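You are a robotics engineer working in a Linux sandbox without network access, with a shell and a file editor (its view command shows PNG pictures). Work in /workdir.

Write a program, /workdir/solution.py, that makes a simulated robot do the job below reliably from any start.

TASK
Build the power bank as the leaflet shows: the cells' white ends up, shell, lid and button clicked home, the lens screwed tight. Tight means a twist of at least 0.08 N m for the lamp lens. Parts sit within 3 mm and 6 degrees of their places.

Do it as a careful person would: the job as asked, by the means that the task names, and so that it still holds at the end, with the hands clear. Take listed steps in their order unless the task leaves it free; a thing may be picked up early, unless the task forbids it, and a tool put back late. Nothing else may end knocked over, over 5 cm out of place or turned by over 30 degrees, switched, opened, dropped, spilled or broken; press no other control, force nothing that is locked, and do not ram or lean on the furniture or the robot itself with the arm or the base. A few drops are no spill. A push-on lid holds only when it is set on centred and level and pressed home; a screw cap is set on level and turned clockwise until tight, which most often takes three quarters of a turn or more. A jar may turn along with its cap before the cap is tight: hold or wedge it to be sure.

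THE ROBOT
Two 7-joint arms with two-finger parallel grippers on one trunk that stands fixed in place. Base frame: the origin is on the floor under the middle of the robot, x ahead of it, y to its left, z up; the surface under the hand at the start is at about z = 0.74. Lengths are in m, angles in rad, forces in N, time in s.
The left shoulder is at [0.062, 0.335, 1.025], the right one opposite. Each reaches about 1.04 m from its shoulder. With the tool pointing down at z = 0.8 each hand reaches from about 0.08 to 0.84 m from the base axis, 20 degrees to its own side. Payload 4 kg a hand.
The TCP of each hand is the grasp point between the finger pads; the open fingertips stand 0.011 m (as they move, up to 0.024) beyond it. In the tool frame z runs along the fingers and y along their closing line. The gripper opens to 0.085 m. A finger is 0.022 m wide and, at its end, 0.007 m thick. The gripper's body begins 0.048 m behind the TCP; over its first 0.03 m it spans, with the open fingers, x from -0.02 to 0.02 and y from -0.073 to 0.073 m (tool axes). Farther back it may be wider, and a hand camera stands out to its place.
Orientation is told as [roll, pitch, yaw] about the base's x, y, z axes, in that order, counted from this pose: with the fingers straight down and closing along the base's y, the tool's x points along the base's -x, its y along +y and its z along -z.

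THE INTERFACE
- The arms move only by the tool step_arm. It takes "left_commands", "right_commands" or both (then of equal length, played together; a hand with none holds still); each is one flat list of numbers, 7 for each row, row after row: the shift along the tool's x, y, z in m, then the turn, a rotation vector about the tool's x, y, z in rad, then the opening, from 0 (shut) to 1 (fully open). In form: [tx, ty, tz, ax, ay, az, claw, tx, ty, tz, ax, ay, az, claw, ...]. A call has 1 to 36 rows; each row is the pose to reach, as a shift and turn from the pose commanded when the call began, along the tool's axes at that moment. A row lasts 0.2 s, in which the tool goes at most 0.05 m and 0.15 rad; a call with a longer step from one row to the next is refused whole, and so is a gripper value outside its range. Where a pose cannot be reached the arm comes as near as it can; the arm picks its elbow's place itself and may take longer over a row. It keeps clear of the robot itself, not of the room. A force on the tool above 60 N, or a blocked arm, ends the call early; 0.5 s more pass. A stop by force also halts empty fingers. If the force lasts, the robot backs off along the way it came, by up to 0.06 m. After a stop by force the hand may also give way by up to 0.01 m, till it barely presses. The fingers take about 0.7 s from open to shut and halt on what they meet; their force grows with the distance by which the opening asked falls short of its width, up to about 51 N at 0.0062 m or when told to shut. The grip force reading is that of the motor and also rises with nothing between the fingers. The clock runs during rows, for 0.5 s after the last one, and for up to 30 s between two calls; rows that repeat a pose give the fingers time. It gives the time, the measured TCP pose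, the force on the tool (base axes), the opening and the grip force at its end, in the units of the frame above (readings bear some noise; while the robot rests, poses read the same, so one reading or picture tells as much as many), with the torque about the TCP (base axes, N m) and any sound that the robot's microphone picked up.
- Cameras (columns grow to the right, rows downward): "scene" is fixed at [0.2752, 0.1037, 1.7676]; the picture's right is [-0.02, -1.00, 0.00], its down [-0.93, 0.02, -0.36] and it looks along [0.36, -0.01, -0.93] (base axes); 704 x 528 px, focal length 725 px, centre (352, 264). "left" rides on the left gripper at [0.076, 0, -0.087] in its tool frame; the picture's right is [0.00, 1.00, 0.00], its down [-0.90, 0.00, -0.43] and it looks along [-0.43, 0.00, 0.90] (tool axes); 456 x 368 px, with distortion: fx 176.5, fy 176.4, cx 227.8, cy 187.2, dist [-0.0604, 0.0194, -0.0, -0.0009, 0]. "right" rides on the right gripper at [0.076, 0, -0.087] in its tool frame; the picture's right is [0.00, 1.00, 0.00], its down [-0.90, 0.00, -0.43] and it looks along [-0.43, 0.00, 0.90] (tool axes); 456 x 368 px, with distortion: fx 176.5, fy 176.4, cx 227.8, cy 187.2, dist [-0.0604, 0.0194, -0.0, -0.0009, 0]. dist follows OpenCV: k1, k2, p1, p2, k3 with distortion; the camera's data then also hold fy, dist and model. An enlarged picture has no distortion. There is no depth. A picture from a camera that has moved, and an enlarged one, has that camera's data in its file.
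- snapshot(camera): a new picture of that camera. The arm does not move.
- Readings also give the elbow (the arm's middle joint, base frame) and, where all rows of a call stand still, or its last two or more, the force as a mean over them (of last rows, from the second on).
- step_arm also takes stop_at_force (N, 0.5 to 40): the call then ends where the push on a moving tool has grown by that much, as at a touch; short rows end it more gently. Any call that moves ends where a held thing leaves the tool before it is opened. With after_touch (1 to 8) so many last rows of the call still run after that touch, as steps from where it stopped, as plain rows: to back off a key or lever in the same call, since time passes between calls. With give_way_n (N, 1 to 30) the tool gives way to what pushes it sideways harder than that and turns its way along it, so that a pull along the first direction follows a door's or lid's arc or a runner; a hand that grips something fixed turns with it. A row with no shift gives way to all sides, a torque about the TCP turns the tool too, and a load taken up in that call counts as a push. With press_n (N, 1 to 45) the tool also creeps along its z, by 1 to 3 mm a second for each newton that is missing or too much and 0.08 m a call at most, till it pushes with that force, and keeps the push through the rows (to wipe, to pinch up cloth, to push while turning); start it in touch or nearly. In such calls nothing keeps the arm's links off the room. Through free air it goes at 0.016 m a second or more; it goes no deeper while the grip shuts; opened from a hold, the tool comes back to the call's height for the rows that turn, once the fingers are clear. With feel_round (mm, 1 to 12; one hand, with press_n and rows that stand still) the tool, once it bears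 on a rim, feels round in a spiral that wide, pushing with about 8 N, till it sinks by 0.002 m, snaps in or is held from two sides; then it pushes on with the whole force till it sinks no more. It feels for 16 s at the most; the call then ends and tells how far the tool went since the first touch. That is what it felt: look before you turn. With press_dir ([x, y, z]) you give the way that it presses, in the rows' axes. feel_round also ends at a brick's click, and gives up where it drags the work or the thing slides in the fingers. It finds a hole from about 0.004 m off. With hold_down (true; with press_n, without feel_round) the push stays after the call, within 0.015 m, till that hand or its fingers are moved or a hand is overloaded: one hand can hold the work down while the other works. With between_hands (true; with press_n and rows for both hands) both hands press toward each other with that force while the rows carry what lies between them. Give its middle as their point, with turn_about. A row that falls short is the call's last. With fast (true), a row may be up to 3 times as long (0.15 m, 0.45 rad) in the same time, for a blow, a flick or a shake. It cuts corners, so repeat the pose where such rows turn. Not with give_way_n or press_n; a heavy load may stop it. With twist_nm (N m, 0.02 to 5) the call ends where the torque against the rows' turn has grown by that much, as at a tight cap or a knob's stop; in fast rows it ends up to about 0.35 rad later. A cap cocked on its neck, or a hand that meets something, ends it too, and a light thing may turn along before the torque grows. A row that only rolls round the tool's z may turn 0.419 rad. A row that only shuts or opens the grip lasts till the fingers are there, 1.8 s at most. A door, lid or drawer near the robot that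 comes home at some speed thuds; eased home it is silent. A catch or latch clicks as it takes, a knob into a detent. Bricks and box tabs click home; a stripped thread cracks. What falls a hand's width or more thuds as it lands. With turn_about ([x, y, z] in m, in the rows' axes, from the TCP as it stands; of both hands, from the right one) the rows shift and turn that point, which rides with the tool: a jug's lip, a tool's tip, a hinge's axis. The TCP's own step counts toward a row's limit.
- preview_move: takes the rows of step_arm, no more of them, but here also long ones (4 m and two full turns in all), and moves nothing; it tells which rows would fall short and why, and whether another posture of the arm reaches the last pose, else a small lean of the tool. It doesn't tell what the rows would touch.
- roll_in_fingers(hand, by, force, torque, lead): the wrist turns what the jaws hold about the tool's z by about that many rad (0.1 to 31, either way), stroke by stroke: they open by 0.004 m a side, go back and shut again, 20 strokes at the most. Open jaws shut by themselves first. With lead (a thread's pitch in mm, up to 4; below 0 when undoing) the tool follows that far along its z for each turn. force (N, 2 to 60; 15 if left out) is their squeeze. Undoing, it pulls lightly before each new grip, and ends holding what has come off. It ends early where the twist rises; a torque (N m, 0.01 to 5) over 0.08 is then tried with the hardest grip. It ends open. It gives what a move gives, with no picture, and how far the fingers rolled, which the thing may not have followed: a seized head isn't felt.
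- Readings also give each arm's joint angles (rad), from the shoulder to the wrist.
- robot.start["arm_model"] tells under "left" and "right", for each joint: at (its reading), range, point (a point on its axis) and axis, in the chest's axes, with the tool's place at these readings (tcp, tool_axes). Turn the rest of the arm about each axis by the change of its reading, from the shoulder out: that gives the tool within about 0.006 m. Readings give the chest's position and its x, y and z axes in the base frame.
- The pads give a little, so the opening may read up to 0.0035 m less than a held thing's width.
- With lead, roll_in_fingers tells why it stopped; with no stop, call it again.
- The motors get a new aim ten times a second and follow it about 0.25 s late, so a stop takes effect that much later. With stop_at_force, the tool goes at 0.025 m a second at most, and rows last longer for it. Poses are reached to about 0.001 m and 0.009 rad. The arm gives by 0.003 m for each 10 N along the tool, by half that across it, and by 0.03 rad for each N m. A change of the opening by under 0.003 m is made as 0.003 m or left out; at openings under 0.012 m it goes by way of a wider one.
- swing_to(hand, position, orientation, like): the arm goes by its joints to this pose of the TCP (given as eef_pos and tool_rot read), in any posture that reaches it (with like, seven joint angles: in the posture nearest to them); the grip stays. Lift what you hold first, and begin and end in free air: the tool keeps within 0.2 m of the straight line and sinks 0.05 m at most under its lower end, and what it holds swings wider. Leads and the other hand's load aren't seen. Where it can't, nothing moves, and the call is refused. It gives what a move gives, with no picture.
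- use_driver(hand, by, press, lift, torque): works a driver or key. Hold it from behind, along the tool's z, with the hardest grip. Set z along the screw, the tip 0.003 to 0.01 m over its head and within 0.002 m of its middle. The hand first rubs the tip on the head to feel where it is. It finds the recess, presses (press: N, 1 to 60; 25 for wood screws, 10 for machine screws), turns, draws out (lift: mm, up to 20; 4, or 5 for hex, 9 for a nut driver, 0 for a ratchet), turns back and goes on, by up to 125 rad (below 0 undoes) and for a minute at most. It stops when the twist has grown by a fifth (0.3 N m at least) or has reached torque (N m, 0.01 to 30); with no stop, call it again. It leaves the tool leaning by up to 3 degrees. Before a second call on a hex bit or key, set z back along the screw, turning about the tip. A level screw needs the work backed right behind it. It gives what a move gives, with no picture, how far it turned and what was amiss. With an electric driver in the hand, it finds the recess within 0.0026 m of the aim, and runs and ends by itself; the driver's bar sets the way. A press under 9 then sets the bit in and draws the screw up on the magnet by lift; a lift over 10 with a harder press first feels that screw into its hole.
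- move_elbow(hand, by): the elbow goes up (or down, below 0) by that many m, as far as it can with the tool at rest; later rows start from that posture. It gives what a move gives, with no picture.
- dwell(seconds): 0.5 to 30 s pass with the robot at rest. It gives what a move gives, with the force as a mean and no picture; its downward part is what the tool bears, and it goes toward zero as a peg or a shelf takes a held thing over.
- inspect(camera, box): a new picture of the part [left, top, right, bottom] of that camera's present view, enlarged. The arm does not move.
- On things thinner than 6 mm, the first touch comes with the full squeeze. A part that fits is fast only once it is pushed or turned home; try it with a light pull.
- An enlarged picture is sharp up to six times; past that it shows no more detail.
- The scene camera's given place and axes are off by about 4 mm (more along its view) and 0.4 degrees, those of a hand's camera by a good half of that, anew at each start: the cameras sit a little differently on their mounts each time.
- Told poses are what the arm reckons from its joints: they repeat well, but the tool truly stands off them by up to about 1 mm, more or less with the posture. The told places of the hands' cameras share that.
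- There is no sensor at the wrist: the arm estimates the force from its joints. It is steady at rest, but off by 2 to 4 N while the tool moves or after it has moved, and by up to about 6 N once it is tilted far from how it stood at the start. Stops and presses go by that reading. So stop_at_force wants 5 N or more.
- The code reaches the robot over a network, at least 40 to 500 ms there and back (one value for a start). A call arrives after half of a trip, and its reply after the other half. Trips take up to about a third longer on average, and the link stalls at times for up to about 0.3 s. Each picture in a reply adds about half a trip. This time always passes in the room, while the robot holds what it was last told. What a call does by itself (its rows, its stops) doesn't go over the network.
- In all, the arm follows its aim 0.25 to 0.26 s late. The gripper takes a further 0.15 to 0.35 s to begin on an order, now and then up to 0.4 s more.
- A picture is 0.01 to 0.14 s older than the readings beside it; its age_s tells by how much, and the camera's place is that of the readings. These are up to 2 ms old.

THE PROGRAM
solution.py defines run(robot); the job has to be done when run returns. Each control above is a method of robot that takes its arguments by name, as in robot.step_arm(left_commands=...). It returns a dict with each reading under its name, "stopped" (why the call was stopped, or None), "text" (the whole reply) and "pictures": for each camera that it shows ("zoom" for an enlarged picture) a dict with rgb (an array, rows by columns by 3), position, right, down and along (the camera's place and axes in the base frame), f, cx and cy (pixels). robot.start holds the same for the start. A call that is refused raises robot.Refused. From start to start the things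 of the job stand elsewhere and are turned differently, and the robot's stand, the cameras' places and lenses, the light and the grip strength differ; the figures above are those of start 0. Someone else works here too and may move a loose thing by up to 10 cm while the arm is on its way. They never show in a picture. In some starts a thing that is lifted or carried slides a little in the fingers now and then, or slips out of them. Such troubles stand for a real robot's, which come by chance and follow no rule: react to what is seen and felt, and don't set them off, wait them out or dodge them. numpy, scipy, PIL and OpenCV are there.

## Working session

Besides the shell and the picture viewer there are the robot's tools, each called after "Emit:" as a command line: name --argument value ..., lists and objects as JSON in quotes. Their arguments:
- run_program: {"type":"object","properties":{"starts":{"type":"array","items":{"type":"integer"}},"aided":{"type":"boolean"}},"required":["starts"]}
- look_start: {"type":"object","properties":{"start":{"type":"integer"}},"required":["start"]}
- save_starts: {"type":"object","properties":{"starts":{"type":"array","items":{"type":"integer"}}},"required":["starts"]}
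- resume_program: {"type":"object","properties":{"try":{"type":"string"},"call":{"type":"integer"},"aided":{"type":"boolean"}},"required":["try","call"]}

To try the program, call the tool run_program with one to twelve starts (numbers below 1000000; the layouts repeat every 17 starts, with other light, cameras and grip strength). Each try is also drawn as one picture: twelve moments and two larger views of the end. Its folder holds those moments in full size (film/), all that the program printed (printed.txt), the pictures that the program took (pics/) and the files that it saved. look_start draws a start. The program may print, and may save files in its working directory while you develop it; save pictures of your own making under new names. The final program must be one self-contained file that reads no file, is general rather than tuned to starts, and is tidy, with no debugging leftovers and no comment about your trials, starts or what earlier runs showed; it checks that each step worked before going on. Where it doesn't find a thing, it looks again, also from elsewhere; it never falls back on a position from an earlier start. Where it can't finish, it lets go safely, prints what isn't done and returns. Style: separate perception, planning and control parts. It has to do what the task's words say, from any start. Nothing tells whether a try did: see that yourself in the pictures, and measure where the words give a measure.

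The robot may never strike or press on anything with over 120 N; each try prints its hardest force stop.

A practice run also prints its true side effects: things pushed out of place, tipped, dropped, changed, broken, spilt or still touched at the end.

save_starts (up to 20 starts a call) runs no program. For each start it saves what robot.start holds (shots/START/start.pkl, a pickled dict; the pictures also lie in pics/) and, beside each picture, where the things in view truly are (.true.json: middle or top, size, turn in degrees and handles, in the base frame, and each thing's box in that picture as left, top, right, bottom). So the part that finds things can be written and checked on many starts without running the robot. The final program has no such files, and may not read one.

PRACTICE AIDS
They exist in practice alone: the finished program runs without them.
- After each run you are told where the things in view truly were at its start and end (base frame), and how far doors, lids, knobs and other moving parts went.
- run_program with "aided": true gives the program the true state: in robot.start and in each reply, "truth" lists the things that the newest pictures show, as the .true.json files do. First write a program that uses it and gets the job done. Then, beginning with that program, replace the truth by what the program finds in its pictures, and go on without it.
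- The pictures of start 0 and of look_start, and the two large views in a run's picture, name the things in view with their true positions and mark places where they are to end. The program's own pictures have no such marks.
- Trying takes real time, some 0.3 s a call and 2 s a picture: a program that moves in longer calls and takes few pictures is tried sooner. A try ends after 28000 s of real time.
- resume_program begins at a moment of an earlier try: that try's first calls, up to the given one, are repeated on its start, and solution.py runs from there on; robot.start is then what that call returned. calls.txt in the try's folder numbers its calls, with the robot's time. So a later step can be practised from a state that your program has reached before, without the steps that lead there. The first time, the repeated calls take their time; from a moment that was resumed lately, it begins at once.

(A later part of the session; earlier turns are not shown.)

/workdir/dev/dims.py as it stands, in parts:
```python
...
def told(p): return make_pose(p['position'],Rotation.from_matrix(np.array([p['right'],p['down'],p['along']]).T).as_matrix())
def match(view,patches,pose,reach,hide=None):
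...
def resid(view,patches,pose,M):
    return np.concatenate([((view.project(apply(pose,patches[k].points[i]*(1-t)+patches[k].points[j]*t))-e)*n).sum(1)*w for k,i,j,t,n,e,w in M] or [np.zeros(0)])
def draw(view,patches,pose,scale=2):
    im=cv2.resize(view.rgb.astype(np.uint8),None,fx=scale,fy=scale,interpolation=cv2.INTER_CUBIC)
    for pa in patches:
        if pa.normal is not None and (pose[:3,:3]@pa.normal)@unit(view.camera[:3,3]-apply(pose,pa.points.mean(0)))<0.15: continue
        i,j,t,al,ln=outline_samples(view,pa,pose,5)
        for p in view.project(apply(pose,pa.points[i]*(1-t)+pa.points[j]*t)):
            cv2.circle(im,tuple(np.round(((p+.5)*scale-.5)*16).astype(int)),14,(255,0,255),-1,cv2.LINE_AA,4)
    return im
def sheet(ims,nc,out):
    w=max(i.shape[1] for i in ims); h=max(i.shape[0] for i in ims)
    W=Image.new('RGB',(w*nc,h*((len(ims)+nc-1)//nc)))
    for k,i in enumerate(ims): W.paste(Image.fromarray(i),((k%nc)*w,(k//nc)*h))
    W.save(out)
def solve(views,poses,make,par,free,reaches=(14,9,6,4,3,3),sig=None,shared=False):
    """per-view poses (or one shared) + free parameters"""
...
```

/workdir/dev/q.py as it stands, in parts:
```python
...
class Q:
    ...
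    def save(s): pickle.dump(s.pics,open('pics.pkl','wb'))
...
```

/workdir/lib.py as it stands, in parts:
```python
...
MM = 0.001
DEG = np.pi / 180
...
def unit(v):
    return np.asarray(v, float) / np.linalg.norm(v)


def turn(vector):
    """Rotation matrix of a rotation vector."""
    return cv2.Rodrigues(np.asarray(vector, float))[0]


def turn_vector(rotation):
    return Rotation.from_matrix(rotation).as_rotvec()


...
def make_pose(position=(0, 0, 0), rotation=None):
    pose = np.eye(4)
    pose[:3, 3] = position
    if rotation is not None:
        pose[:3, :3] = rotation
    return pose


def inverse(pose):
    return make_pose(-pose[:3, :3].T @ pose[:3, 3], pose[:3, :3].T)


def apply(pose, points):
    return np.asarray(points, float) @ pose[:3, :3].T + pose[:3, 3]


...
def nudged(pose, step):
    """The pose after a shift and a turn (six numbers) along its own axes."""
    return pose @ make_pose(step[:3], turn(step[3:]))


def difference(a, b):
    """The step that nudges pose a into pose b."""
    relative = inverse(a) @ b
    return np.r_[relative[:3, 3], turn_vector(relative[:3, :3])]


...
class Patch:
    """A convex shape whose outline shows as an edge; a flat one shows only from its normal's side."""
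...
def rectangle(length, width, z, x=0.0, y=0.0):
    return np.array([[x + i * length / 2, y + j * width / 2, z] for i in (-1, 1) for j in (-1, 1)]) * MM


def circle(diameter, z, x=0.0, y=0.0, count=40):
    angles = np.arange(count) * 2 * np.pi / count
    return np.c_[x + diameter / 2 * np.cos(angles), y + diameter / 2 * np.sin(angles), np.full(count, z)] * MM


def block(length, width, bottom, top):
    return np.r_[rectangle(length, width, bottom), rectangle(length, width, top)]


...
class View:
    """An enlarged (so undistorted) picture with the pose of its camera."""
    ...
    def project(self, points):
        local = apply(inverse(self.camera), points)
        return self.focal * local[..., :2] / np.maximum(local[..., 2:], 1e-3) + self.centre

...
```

View /workdir/tmp/a.png

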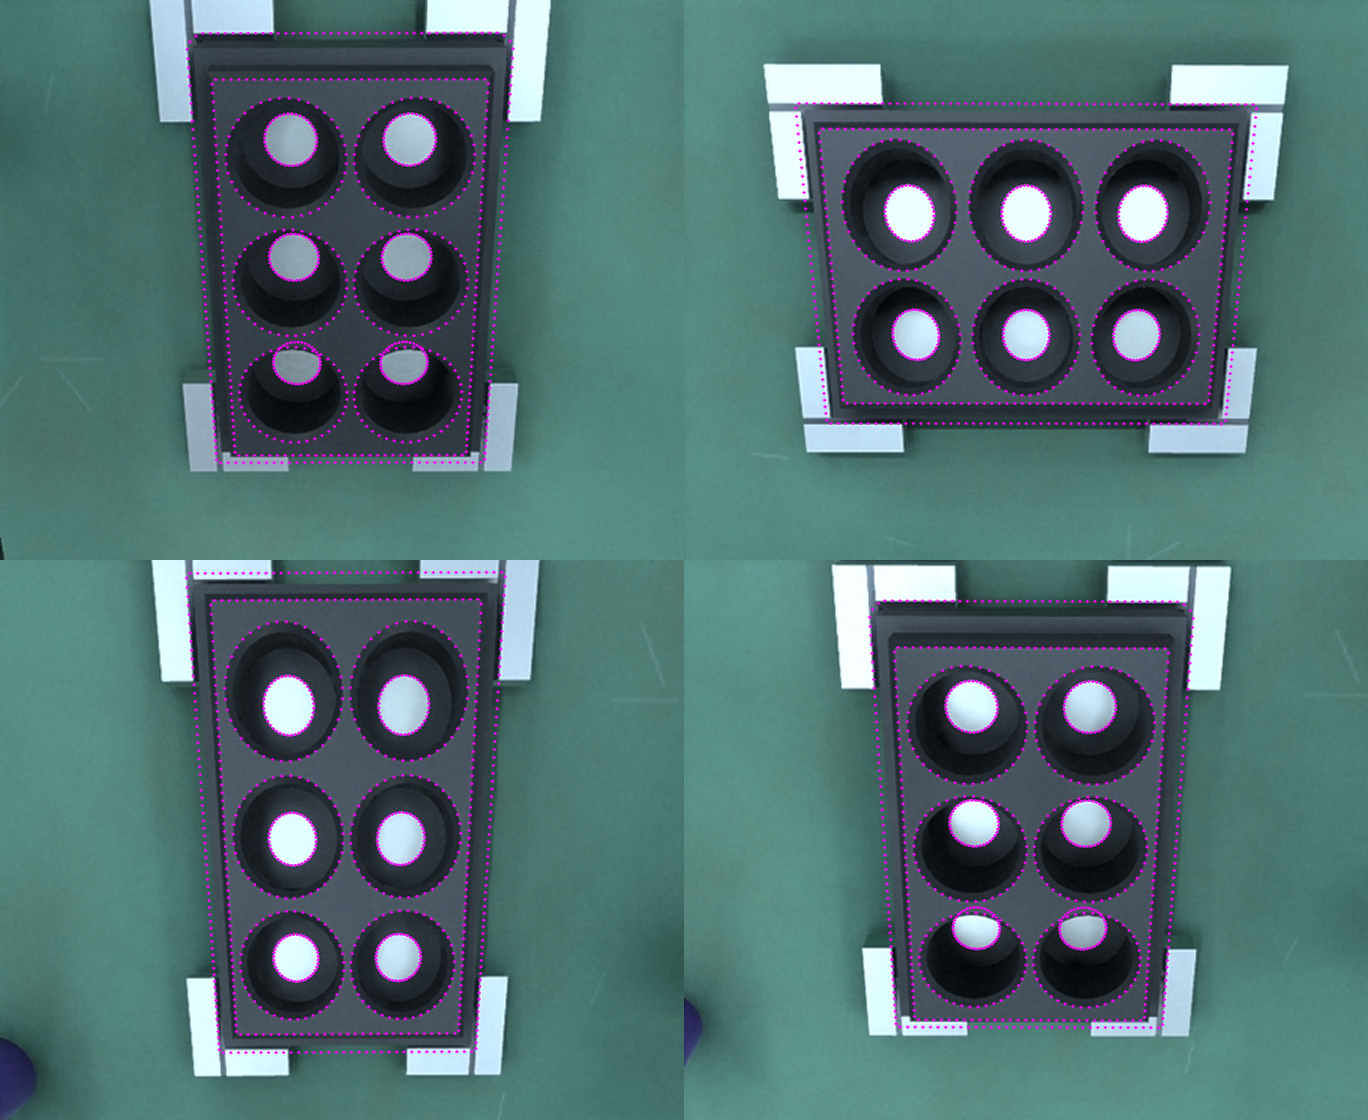

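```bash
cd /workdir; cat > dev/d1.py <<'E'
import sys; sys.path.insert(0,'/workdir/dev')
from dims import *
np.set_printoptions(suppress=True,precision=2,linewidth=150)
P=pickle.load(open('runs/006_start13/pics.pkl','rb'))
def holder(p):
    top=p['h']
    out=[Patch(np.r_[block(p['L'],p['W'],p['zb'],p['zs']),block(p['pl'],p['pw'],p['zs'],top-1.2)],'dark'),Patch(rectangle(p['tl'],p['tw'],top),'bright',Z)]
    for x in(-1,0,1):
        for y in(-.5,.5):
            out+=[Patch(circle(p['d1'],top,x*p['px'],y*p['py']),'dark',Z),Patch(circle(p['dd'],p['zd'],x*p['px'],y*p['py']),'bright',Z)]
    return out
par=dict(L=84,W=56,h=20,zb=0,zs=12,pl=78,pw=50,tl=75.8,tw=47.8,d1=21.7,dd=10,zd=5.1,px=24,py=23)
T0=make_pose([0.595,0.08,0.746],turn(-90*DEG*Z))
def calib(ks):
    V=[View(P[k]['pic'],told(P[k]['pic'])) for k in ks]
    p2,T=solve(V,[T0]*len(V),holder,par,['L','W','zs','tl','tw','d1','dd','zd','py'],reaches=(20,12,8,5,4,3,3))
    C=[inverse(v.camera)@t for v,t in zip(V,T)]
    def f(x):
        return np.concatenate([difference(nudged(T0,x[6:]),nudged(v.camera,x[:6])@c)*[1e3,1e3,1e3,200,200,200] for v,c in zip(V,C)]+[x[:3]*20])
    r=least_squares(f,np.zeros(12)); print('cam',r.x[:3]/MM,r.x[3:6]/DEG,'holder',r.x[6:9]/MM,r.x[9:]/DEG); print(r.fun[:-3].reshape(-1,6))
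    return r.x
if __name__=='__main__':
    xl=calib([0,23,24,25,26,27]); xr=calib([35,36,37])
    pickle.dump((xl,xr),open('tmp/cal13.pkl','wb'))
    V=[View(P[k]['pic'],nudged(told(P[k]['pic']),xl[:6])) for k in range(19)]
    _,T=solve(V,[T0]*len(V),holder,par,[],reaches=(12,8,5,4,3,3))
    R=P[0]['pose'][:3,:3]; t0=None
    for k in range(19):
        c=T0@inverse(T[k])@V[k].camera
        C=inverse(V[k].camera)@T[k]; vis=V[k].camera[:3,3]-(T[k][:3,3]-T[0][:3,3])
        row=np.r_[R.T@P[k]['pose'][:3,3],R.T@V[k].camera[:3,3],R.T@vis]/MM
        if t0 is None: t0=row
        print('%-22s'%P[k]['label'],'eef',(row-t0)[:3],'cam',(row-t0)[3:6],'vision',(row-t0)[6:])
E
python3 dev/d1.py
```

```text
{'L': np.float64(87.35), 'W': np.float64(59.58), 'zs': np.float64(8.01), 'tl': np.float64(75.82), 'tw': np.float64(47.84), 'd1': np.float64(21.66), 'dd': np.float64(10.08), 'zd': np.float64(4.95), 'py': np.float64(23.0)} median 0.06
cam [-0.65  3.41 -2.56] [-0.03  0.08 -0.12] holder [-0.6   0.52  6.64] [-0.05  0.04  0.13]
[[ 0.23 -0.05  0.07 -0.15  0.08 -0.02]
 [-0.45 -0.19  0.36  0.11  0.41  0.04]
 [ 0.33  0.03 -0.35 -0.05 -0.81 -0.04]
 [ 0.11  0.32 -0.01  0.21 -0.1   0.03]
 [-0.05 -0.14  0.02 -0.1  -0.25 -0.01]
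 [-0.17  0.04 -0.09 -0.02  0.66  0.01]]
{'L': np.float64(87.59), 'W': np.float64(59.81), 'zs': np.float64(7.26), 'tl': np.float64(75.82), 'tw': np.float64(47.83), 'd1': np.float64(21.66), 'dd': np.float64(10.07), 'zd': np.float64(5.0), 'py': np.float64(23.0)} median 0.06
cam [2.1  2.6  1.46] [-0.04  0.04 -0.37] holder [ 0.83 -0.31  2.68] [-0.08  0.13  0.13]
[[ 0.03 -0.03 -0.05 -0.07  0.27  0.05]
 [-0.05 -0.   -0.23  0.31 -0.17 -0.06]
 [ 0.02  0.03  0.28 -0.24 -0.09  0.02]]
{} median 0.09
holder                 eef [0. 0. 0.] cam [0. 0. 0.] vision [0. 0. 0.]
step (1, 0, 0)         eef [ 1.1  0.3 -0.4] cam [ 0.9  0.6 -0. ] vision [ 0.85  0.5  -0.16]
dwell                  eef [ 1.   0.3 -0.4] cam [ 0.9  0.6 -0. ] vision [ 0.84  0.49 -0.15]
step (-1, 0, 0)        eef [ 0.   0.1 -0.1] cam [ 0.1 -0.1 -0.2] vision [-0.05  0.05 -0.13]
dwell                  eef [ 0.   0.1 -0.1] cam [ 0.1 -0.1 -0.2] vision [-0.05  0.03 -0.14]
step (0, 0.5, 0)       eef [-0.4  0.9 -0.1] cam [-0.4  0.9 -0.1] vision [-0.52  0.9   0.  ]
dwell                  eef [-0.3  0.8 -0.1] cam [-0.4  0.9 -0.2] vision [-0.48  0.89 -0.14]
step (0, -0.5, 0)      eef [ 0.   0.3 -0.2] cam [-0.2  0.3 -0.1] vision [-0.2   0.22  0.09]
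dwell                  eef [ 0.   0.3 -0.1] cam [-0.2  0.3  0. ] vision [-0.2   0.2   0.14]
step (0, 0, -10)       eef [  0.28   0.02 -10.4 ] cam [  0.08   0.02 -10.4 ] vision [  0.01   0.04 -10.23]
dwell                  eef [  0.28   0.02 -10.3 ] cam [  0.08   0.02 -10.3 ] vision [ -0.02   0.07 -10.14]
step (0, 0, 10)        eef [-0.1  0.3 -0.1] cam [-0.2  0.4 -0.1] vision [-0.19  0.56  0.12]
dwell                  eef [-0.2  0.4 -0.1] cam [-0.2  0.5 -0.1] vision [-0.19  0.57  0.04]
step (20, 0, 0)        eef [20.3  -0.34 -0.04] cam [20.   -0.35  0.06] vision [19.87 -0.25  0.03]
dwell                  eef [20.2  -0.34 -0.14] cam [19.9  -0.34 -0.04] vision [19.82 -0.22  0.  ]
step (-20, 0, 0)       eef [-0.1 -0.7 -0.1] cam [-0.  -0.4  0.1] vision [-0.3  -0.53  0.03]
dwell                  eef [-0.  -0.6 -0.4] cam [ 0.1 -0.4 -0.2] vision [-0.22 -0.48 -0.2 ]
step (0.3, 0, 0)       eef [-0.  -0.6 -0.4] cam [ 0.1 -0.4 -0.2] vision [-0.22 -0.48 -0.21]
dwell                  eef [-0.  -0.6 -0.4] cam [ 0.1 -0.4 -0.2] vision [-0.21 -0.5  -0.2 ]
```

```bash
cd /workdir; cat > dev/d2.py <<'E'
import sys; sys.path.insert(0,'/workdir/dev')
from d1 import *
import d1
def holder2(p): return holder(p)[1:]
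par.update(tl=75.82,tw=47.84,d1=21.66,dd=10.08,zd=4.97)
def calib(ks):
    V=[View(P[k]['pic'],told(P[k]['pic'])) for k in ks]
    p2,T=solve(V,[T0]*len(V),holder2,par,[],reaches=(20,12,8,5,4,3,3))
    C=[inverse(v.camera)@t for v,t in zip(V,T)]
    def f(x):
        return np.concatenate([difference(nudged(T0,x[6:]),nudged(v.camera,x[:6])@c)*[1e3,1e3,1e3,200,200,200] for v,c in zip(V,C)]+[x[8:9]*1e4])
    r=least_squares(f,np.zeros(12)); print('cam',r.x[:3]/MM,r.x[3:6]/DEG,'holder',r.x[6:9]/MM,r.x[9:]/DEG)
    return r.x
cal={'left':calib([0,23,24,25,26,27]),'right':calib([35,36,37])}
pickle.dump(cal,open('tmp/cal13.pkl','wb'))
a=25.5*DEG
MOUNT=make_pose([.076,0,-.087],np.array([[0,1,0],[-np.cos(a),0,-np.sin(a)],[-np.sin(a),0,np.cos(a)]]).T)
def tip(w): return 11+np.sqrt(57.1**2-(w/2-5)**2)-43.0
ims=[]
for k in(19,20,21,22,38,39):
    w=P[k]['w']*1e3; print(P[k]['hand'],w,end=' ')
    v=View(P[k]['pic'],nudged(MOUNT,cal[P[k]['hand']][:6]))
    def pads(p):
        return [Patch(np.array([[11,p['y0']+s*(w/2+y),tip(w)-z] for y in(p['yi'],p['yo']) for z in(p['z0'],p['z1'])])*MM,'bright',X) for s in(-1,1)]
    p=dict(yi=1.2,yo=6.5,z0=3,z1=37.5,y0=0)
    for reach in(9,6,4,3):
        M=match(v,pads(p),np.eye(4),reach)
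        r=least_squares(lambda x:resid(v,pads(dict(zip(p,x))),np.eye(4),M),list(p.values()),loss='cauchy',f_scale=reach/5); p=dict(zip(p,r.x))
    print({a:round(float(b),2) for a,b in p.items()})
    ims.append(draw(v,pads(p),np.eye(4),1))
sheet(ims,3,'tmp/a.png')
E
python3 dev/d2.py
```

```text
{} median 0.04
cam [-0.66  0.46  3.39] [-0.06  0.08 -0.12] holder [-0.58  0.53  0.  ] [0.01 0.03 0.14]
{} median 0.04
cam [2.03 1.53 3.89] [-0.02  0.11 -0.52] holder [ 0.84 -0.4  -0.  ] [-0.09  0.09  0.28]
left 85.3 {'yi': 1.61, 'yo': 6.68, 'z0': 2.39, 'z1': 214.99, 'y0': 0.07}
left 59.2 {'yi': 1.66, 'yo': 6.74, 'z0': 3.0, 'z1': 37.11, 'y0': 0.05}
left 21.2 {'yi': 1.65, 'yo': 6.74, 'z0': 3.43, 'z1': 37.37, 'y0': 0.03}
left 0.0 {'yi': 0.76, 'yo': 5.69, 'z0': 4.65, 'z1': 37.63, 'y0': 0.12}
right 59.2 {'yi': 1.63, 'yo': 6.72, 'z0': 3.78, 'z1': 37.69, 'y0': 0.29}
right 85.3 {'yi': 1.6, 'yo': 6.72, 'z0': 2.77, 'z1': 148.26, 'y0': 0.36}
```

View /workdir/tmp/a.png

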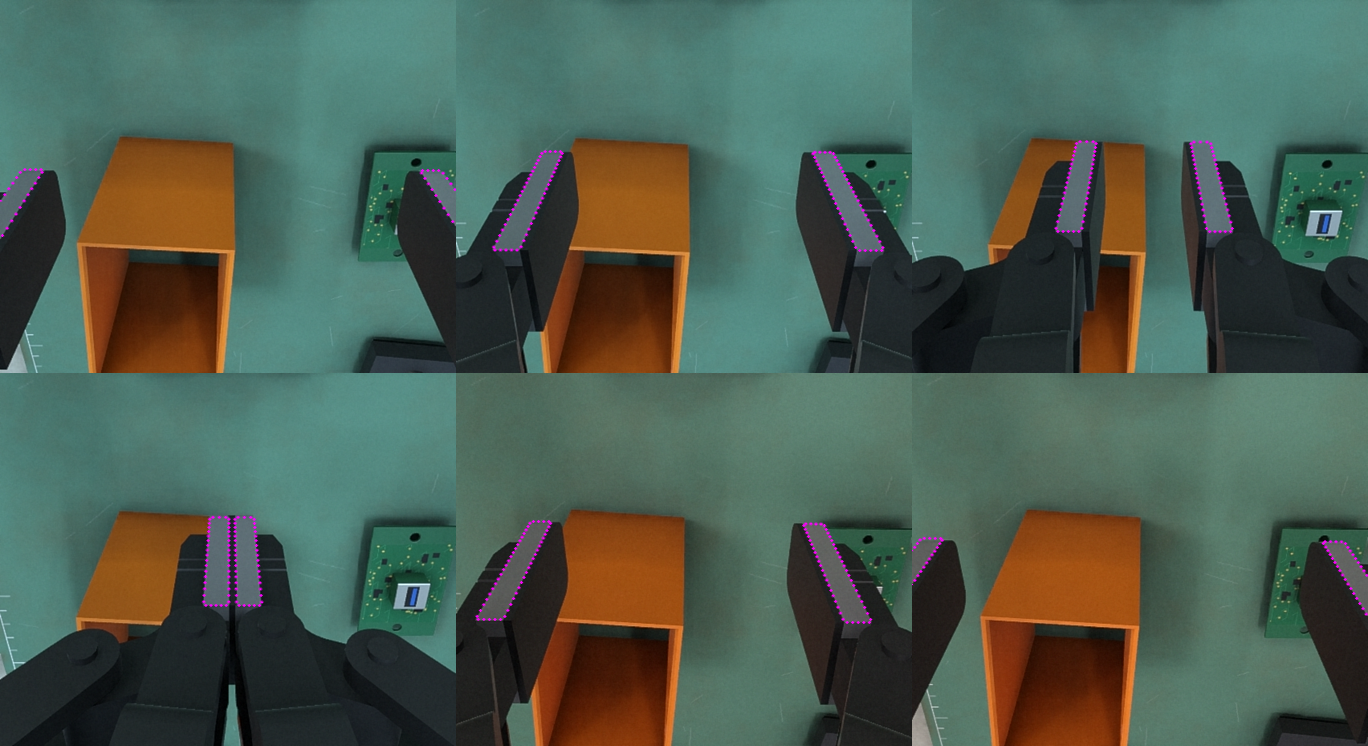

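```bash
cd /workdir
cat > dev/d3.py <<'E'
import sys; sys.path.insert(0,'/workdir/dev')
from dims import *
np.set_printoptions(suppress=True,precision=2,linewidth=150,legacy='1.25')
P=pickle.load(open('runs/006_start13/pics.pkl','rb')); cal=pickle.load(open('tmp/cal13.pkl','rb'))
def views(ks): return [View(P[k]['pic'],nudged(told(P[k]['pic']),cal[P[k]['hand']][:6])) for k in ks]
def cover(p): return [Patch(block(p['L'],p['W'],0,p['h']),'bright'),Patch(rectangle(p['L'],p['W'],p['h']),'bright',Z)]+[Patch(rectangle(p['sl'],p['sw'],p['h']+.1,0,s*p['sy']),'any',Z) for s in(-1,1)]+[Patch(circle(p['pd'],p['pz'],s*p['px'],count=12),'bright',Z) for s in(-1,1)]
def cell(p): return [Patch(np.r_[circle(p['d'],p['z0']),circle(p['d'],p['z1'])],'purple'),Patch(circle(p['dw'],p['h']),'bright',Z)]
def shell(p): return [Patch(block(p['L'],p['W'],0,p['h']),'warm'),Patch(rectangle(p['L'],p['W'],p['h']),'bright',Z),Patch(rectangle(p['il'],p['iw'],p['iz']),'dark',Z)]
def board(p): return [Patch(block(p['L'],p['W'],0,p['t']),'green'),Patch(rectangle(p['ul'],p['uw'],p['h']),'bright',Z),Patch(rectangle(p['kl'],p['kw'],p['h']),'dark',Z),Patch(rectangle(p['bl'],p['bw'],p['h'],0,p['by']),'blue',Z)]+[Patch(circle(p['hd'],p['t'],s*p['hx'],count=16),'dark',Z) for s in(-1,1)]
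def lid(p): return [Patch(block(p['L'],p['W'],p['z0'],p['z1']),'dark'),Patch(rectangle(p['L'],p['W'],p['z1']),'any',Z),Patch(rectangle(p['fl'],p['fw'],p['z1']),'bright',Z),Patch(rectangle(p['bl'],p['bw'],p['z1'],0,p['by']),'blue',Z),Patch(circle(p['yd'],p['h'],p['bx']),'yellow',Z),Patch(circle(p['td'],p['h'],p['bx']),'bright',Z),Patch(rectangle(p['rs'],p['rs'],p['z1'],p['rx']),'dark',Z)]
def lens(p): return [Patch(np.r_[circle(p['d'],0),circle(p['d'],p['z1'])],'any'),Patch(circle(p['rd'],p['z2']),'bright',Z),Patch(circle(p['dd'],p['z3']),'any',Z)]
def button(p): return [Patch(np.r_[block(p['s'],p['s'],p['z0'],p['z1']),rectangle(p['t'],p['t'],p['h'])],'warm'),Patch(circle(p['do'],p['h']),'bright',Z),Patch(circle(p['di'],p['h']),'dark',Z)]
J=dict(
 cover=(cover,dict(L=77,W=49,h=10,sl=60,sw=8,sy=11.5,pd=2,pz=18,px=30),[28,29,30,31],(.629,.228,.746),167,'L W h sl sw sy pd pz px'),
 cell=(cell,dict(d=18,z0=0.5,z1=63,dw=15,h=64.3),[32,33,34],(.646,.361,.746),0,'d z1 dw h'),
 shell=(shell,dict(L=84,W=56,h=74,il=79,iw=51,iz=73),[40,41,42,43],(.565,-.085,.746),-94,'L W h il iw iz'),
 board=(board,dict(L=70,W=42,t=1.6,h=11,ul=14,uw=14,kl=12,kw=5,bl=10,bw=2,by=.8,hd=5,hx=29),[44,45,46],(.685,-.08,.754),-90,'L W h ul uw kl kw bl bw by hd hx'),
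 lid=(lid,dict(L=84,W=56,z0=5,z1=14,h=21,fl=14,fw=8,bl=10,bw=2.2,by=.8,yd=8,td=15,bx=-25,rs=17,rx=25),[47,48,49,50],(.704,-.23,.746),-98,'L W z0 h fl fw bl bw by yd td bx rs rx'),
 lens=(lens,dict(d=27,z1=13.5,rd=26.5,z2=14,dd=21,z3=15),[51,52,53,54],(.582,-.239,.746),0,'d z1 rd z2 dd z3'),
 button=(button,dict(s=14,z0=1,z1=14,t=12,h=15,do=6,di=4),[55,56,57,58],(.433,-.196,.74),24,'s z0 z1 t do di'))
ims=[]
for n in sys.argv[1:]:
    mk,par,ks,pos,yaw,free=J[n]; V=views(ks); T0=make_pose(pos,turn(yaw*DEG*Z)); print(n)
    par,T=solve(V,[T0],mk,par,free.split(),reaches=(12,8,8,6,4,3,3),shared=True)
    print('   foot',T[0][:3,3]/MM,turn_vector(T0[:3,:3].T@T[0][:3,:3])/DEG)
    par,T=solve(V,T*len(V),mk,par,free.split()[1:],reaches=(4,3,3,3,3))
    print('   feet',[round(t[2,3]/MM,2) for t in T])
    ims+=[draw(v,mk(par),t,1) for v,t in zip(V,T)][:3]
sheet(ims,3,'tmp/a.png')
E
python3 dev/d3.py cover cell shell board lid lens button; python3 -c "
from PIL import Image
i=Image.open('tmp/a.png'); i.crop((0,373*3,1368,373*7)).save('tmp/b.png'); i.crop((0,0,1368,373*3)).save('tmp/a.png')"
```

```text
cover
{'L': 76.95, 'W': 49.19, 'h': 10.82, 'sl': 64.27, 'sw': 8.11, 'sy': 11.51, 'pd': 1.66, 'pz': 17.89, 'px': 28.96} median 0.29
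   foot [629.5  228.64 746.1 ] [0.   0.04 0.42]
{'W': 49.04, 'h': 10.84, 'sl': 63.95, 'sw': 8.08, 'sy': 11.47, 'pd': 1.65, 'pz': 17.75, 'px': 28.93} median 0.04
   feet [746.67, 746.31, 746.42, 746.41]
cell
{'d': 18.64, 'z1': 62.89, 'dw': 15.06, 'h': 63.96} median 0.27
   foot [646.31 361.42 746.31] [  0.03  -0.01 -22.22]
{'z1': 64.57, 'dw': 15.02, 'h': 65.71} median 0.06
   feet [743.23, 743.23, 742.75]
shell
{'L': 84.2, 'W': 56.19, 'h': 74.76, 'il': 79.0, 'iw': 50.93, 'iz': 73.66} median 0.47
   foot [564.46 -85.76 745.35] [-0.52 -0.03  0.25]
{'W': 56.15, 'h': 74.42, 'il': 78.99, 'iw': 50.92, 'iz': 73.31} median 0.05
   feet [745.78, 745.64, 745.39, 745.56]
board
{'L': 70.26, 'W': 41.68, 'h': 10.72, 'ul': 15.56, 'uw': 15.69, 'kl': 12.93, 'kw': 6.39, 'bl': 10.55, 'bw': 2.06, 'by': 0.61, 'hd': 5.28, 'hx': 29.13} median 0.42
   foot [684.98 -80.78 753.3 ] [0.45 0.26 0.35]
{'W': 42.01, 'h': 10.27, 'ul': 15.69, 'uw': 15.66, 'kl': 12.89, 'kw': 5.88, 'bl': 10.48, 'bw': 2.08, 'by': 0.83, 'hd': 5.37, 'hx': 29.05} median 0.18
   feet [755.09, 754.29, 753.32]
lid
{'L': 84.19, 'W': 56.03, 'z0': 3.3, 'h': 20.15, 'fl': 9.12, 'fw': 8.17, 'bl': 4.98, 'bw': 2.21, 'by': 0.89, 'yd': 7.84, 'td': 16.03, 'bx': -22.99, 'rs': 17.01, 'rx': 27.08} median 0.38
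   foot [ 703.9  -230.78  746.89] [-0.04 -0.2   0.58]
{'W': 56.12, 'z0': 3.61, 'h': 20.12, 'fl': 9.12, 'fw': 8.19, 'bl': 4.99, 'bw': 2.23, 'by': 0.91, 'yd': 7.87, 'td': 16.02, 'bx': -23.05, 'rs': 17.08, 'rx': 27.08} median 0.07
   feet [746.71, 746.54, 746.79, 746.48]
lens
{'d': 27.25, 'z1': 15.63, 'rd': 27.14, 'z2': 15.72, 'dd': 22.89, 'z3': 15.97} median 0.85
   foot [ 581.98 -239.53  744.36] [-0.04  0.05  2.29]
{'z1': 15.57, 'rd': 27.17, 'z2': 15.67, 'dd': 22.92, 'z3': 15.98} median 0.42
   feet [745.48, 742.79, 742.22, 744.58]
button
{'s': 14.03, 'z0': 0.96, 'z1': 13.9, 't': -33.93, 'do': 6.09, 'di': 3.91} median 0.27
   foot [ 432.81 -196.37  739.93] [-0.07 -0.04 -0.31]
{'z0': 0.96, 'z1': 13.9, 't': -33.93, 'do': 6.09, 'di': 3.92} median 0.03
   feet [740.0, 739.89, 739.86, 739.92]
```

View /workdir/tmp/a.png

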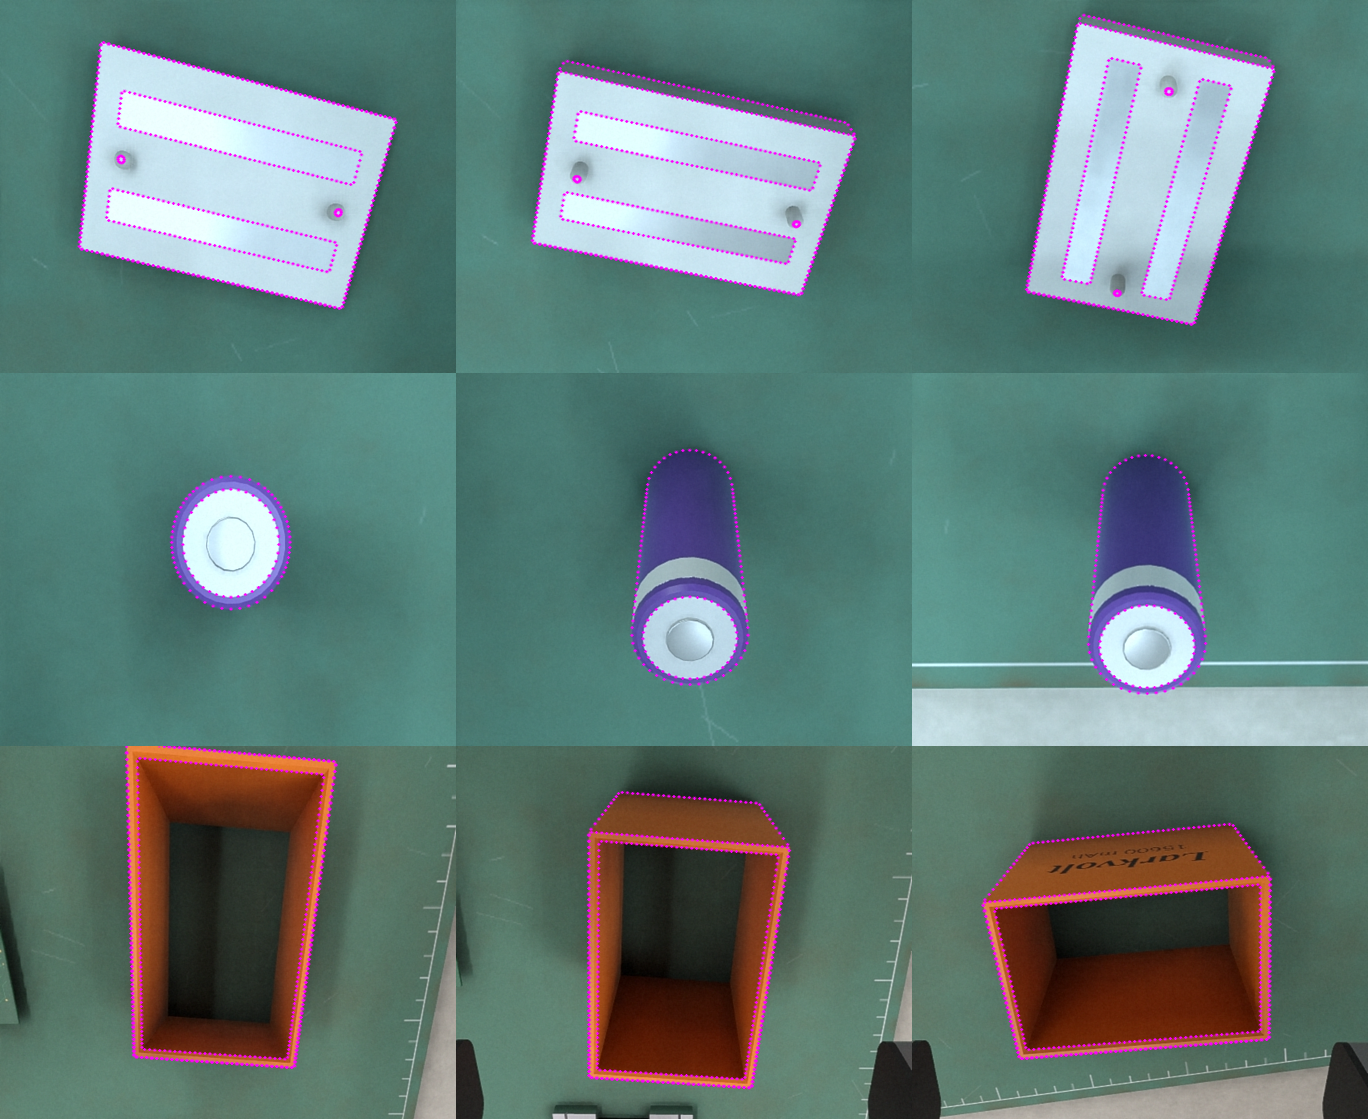

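View /workdir/tmp/b.png

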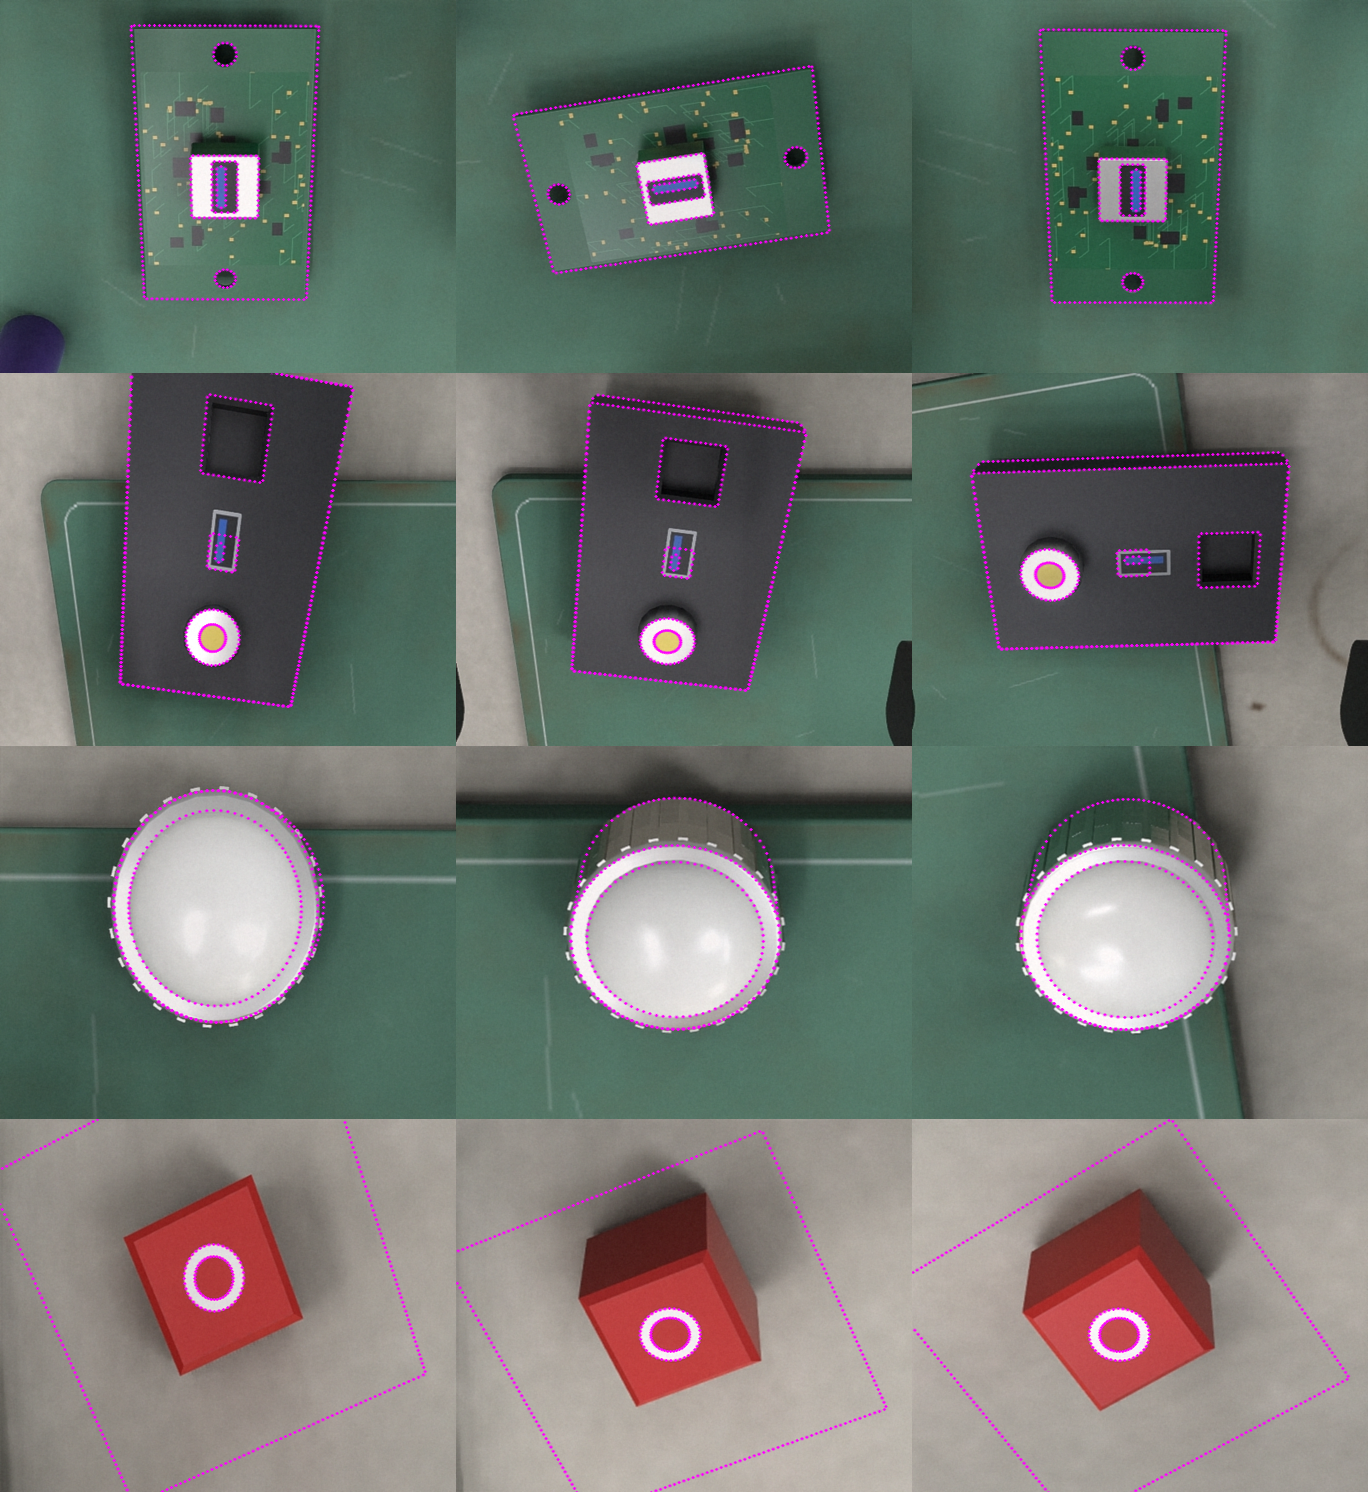

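```bash
cd /workdir
cat > dev/d4.py <<'E'
import sys; sys.path.insert(0,'/workdir/dev'); sys.argv=['x']
exec(open('dev/d3.py').read().split('ims=[]')[0])
def rect(v,T,origin,u,w,half,res=0.15):
    a=np.arange(-half[0],half[0],res)*MM; b=np.arange(-half[1],half[1],res)*MM
    G=np.array(origin)*MM+a[None,:,None]*u+b[:,None,None]*w
    return cv2.remap(v.rgb,v.project(apply(T,G)).astype(np.float32),None,cv2.INTER_LINEAR).astype(np.uint8)
def lid2(p): return [Patch(block(p['L'],p['W'],p['z0'],p['z1']),'dark'),Patch(rectangle(p['L'],p['W'],p['z1']),'any',Z),Patch(rectangle(p['fl'],p['fw'],p['z1'],p['fx']),'bright',Z),Patch(rectangle(p['bl'],p['bw'],p['z1'],p['fx'],p['by']),'blue',Z),Patch(circle(p['yd'],p['h'],p['bx']),'yellow',Z),Patch(circle(p['td'],p['h'],p['bx']),'bright',Z),Patch(rectangle(p['rs'],p['rs'],p['z1'],p['rx']),'dark',Z)]
par=dict(L=84.05,W=56.05,z0=4.3,z1=14.7,h=20.8,fl=16.5,fw=8.2,fx=3.5,bl=12,bw=2.2,by=.9,yd=7.9,td=16,bx=-23,rs=17,rx=27)
V=views([47,48,49,50]); T0=make_pose((.704,-.2308,.746),turn(-97.4*DEG*Z))
par,T=solve(V,[T0]*4,lid2,par,'z0 h fl fw fx bl bw by yd td bx rs rx'.split(),reaches=(6,4,4,4,3,3)); print([t[2,3] for t in T])
ims=[rect(V[1],T[1],(27,0,14.7),Y,X,(14,14),0.07)]
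print('lid view dir',T[1][:3,:3].T@unit(apply(T[1],[.027,0,.0147])-V[1].camera[:3,3]))
v=views([42])[0]; S=make_pose((.56446,-.08576,.7456),turn(-93.75*DEG*Z))
p,S=solve([v],[S],shell,dict(L=84.05,W=56.05,h=74.2,il=79,iw=51,iz=73.2),[],reaches=(6,4,3,3))
im=rect(v,S[0],(0,28,37),-X,-Z,(42,37),0.2); ims.append(im)
d=im[:,90:330].astype(float)[...,0]; prof=(d/np.median(d,1,keepdims=True)).clip(0,1).mean(1)
print([(round(74-k*.2,1),round(1-prof[k],2)) for k in range(90,270,5)])
sheet(ims,2,'tmp/a.png')
E
python3 dev/d4.py
```

```text
{'z0': 4.27, 'h': 20.8, 'fl': 15.11, 'fw': 8.17, 'fx': 3.0, 'bl': 11.01, 'bw': 2.23, 'by': 0.91, 'yd': 7.86, 'td': 16.0, 'bx': -23.01, 'rs': 17.05, 'rx': 27.04} median 0.07
[0.7462220200351061, 0.7460510094678965, 0.7463350497282347, 0.745993509915647]
lid view dir [-0.3  -0.05 -0.95]
{} median 0.1
[(56.0, 0.01), (55.0, 0.01), (54.0, 0.01), (53.0, 0.01), (52.0, 0.01), (51.0, 0.03), (50.0, 0.07), (49.0, 0.08), (48.0, 0.08), (47.0, 0.1), (46.0, 0.15), (45.0, 0.18), (44.0, 0.2), (43.0, 0.19), (42.0, 0.17), (41.0, 0.1), (40.0, 0.04), (39.0, 0.02), (38.0, 0.01), (37.0, 0.01), (36.0, 0.01), (35.0, 0.01), (34.0, 0.02), (33.0, 0.05), (32.0, 0.06), (31.0, 0.07), (30.0, 0.08), (29.0, 0.07), (28.0, 0.06), (27.0, 0.03), (26.0, 0.01), (25.0, 0.01), (24.0, 0.01), (23.0, 0.01), (22.0, 0.01), (21.0, 0.01)]
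```

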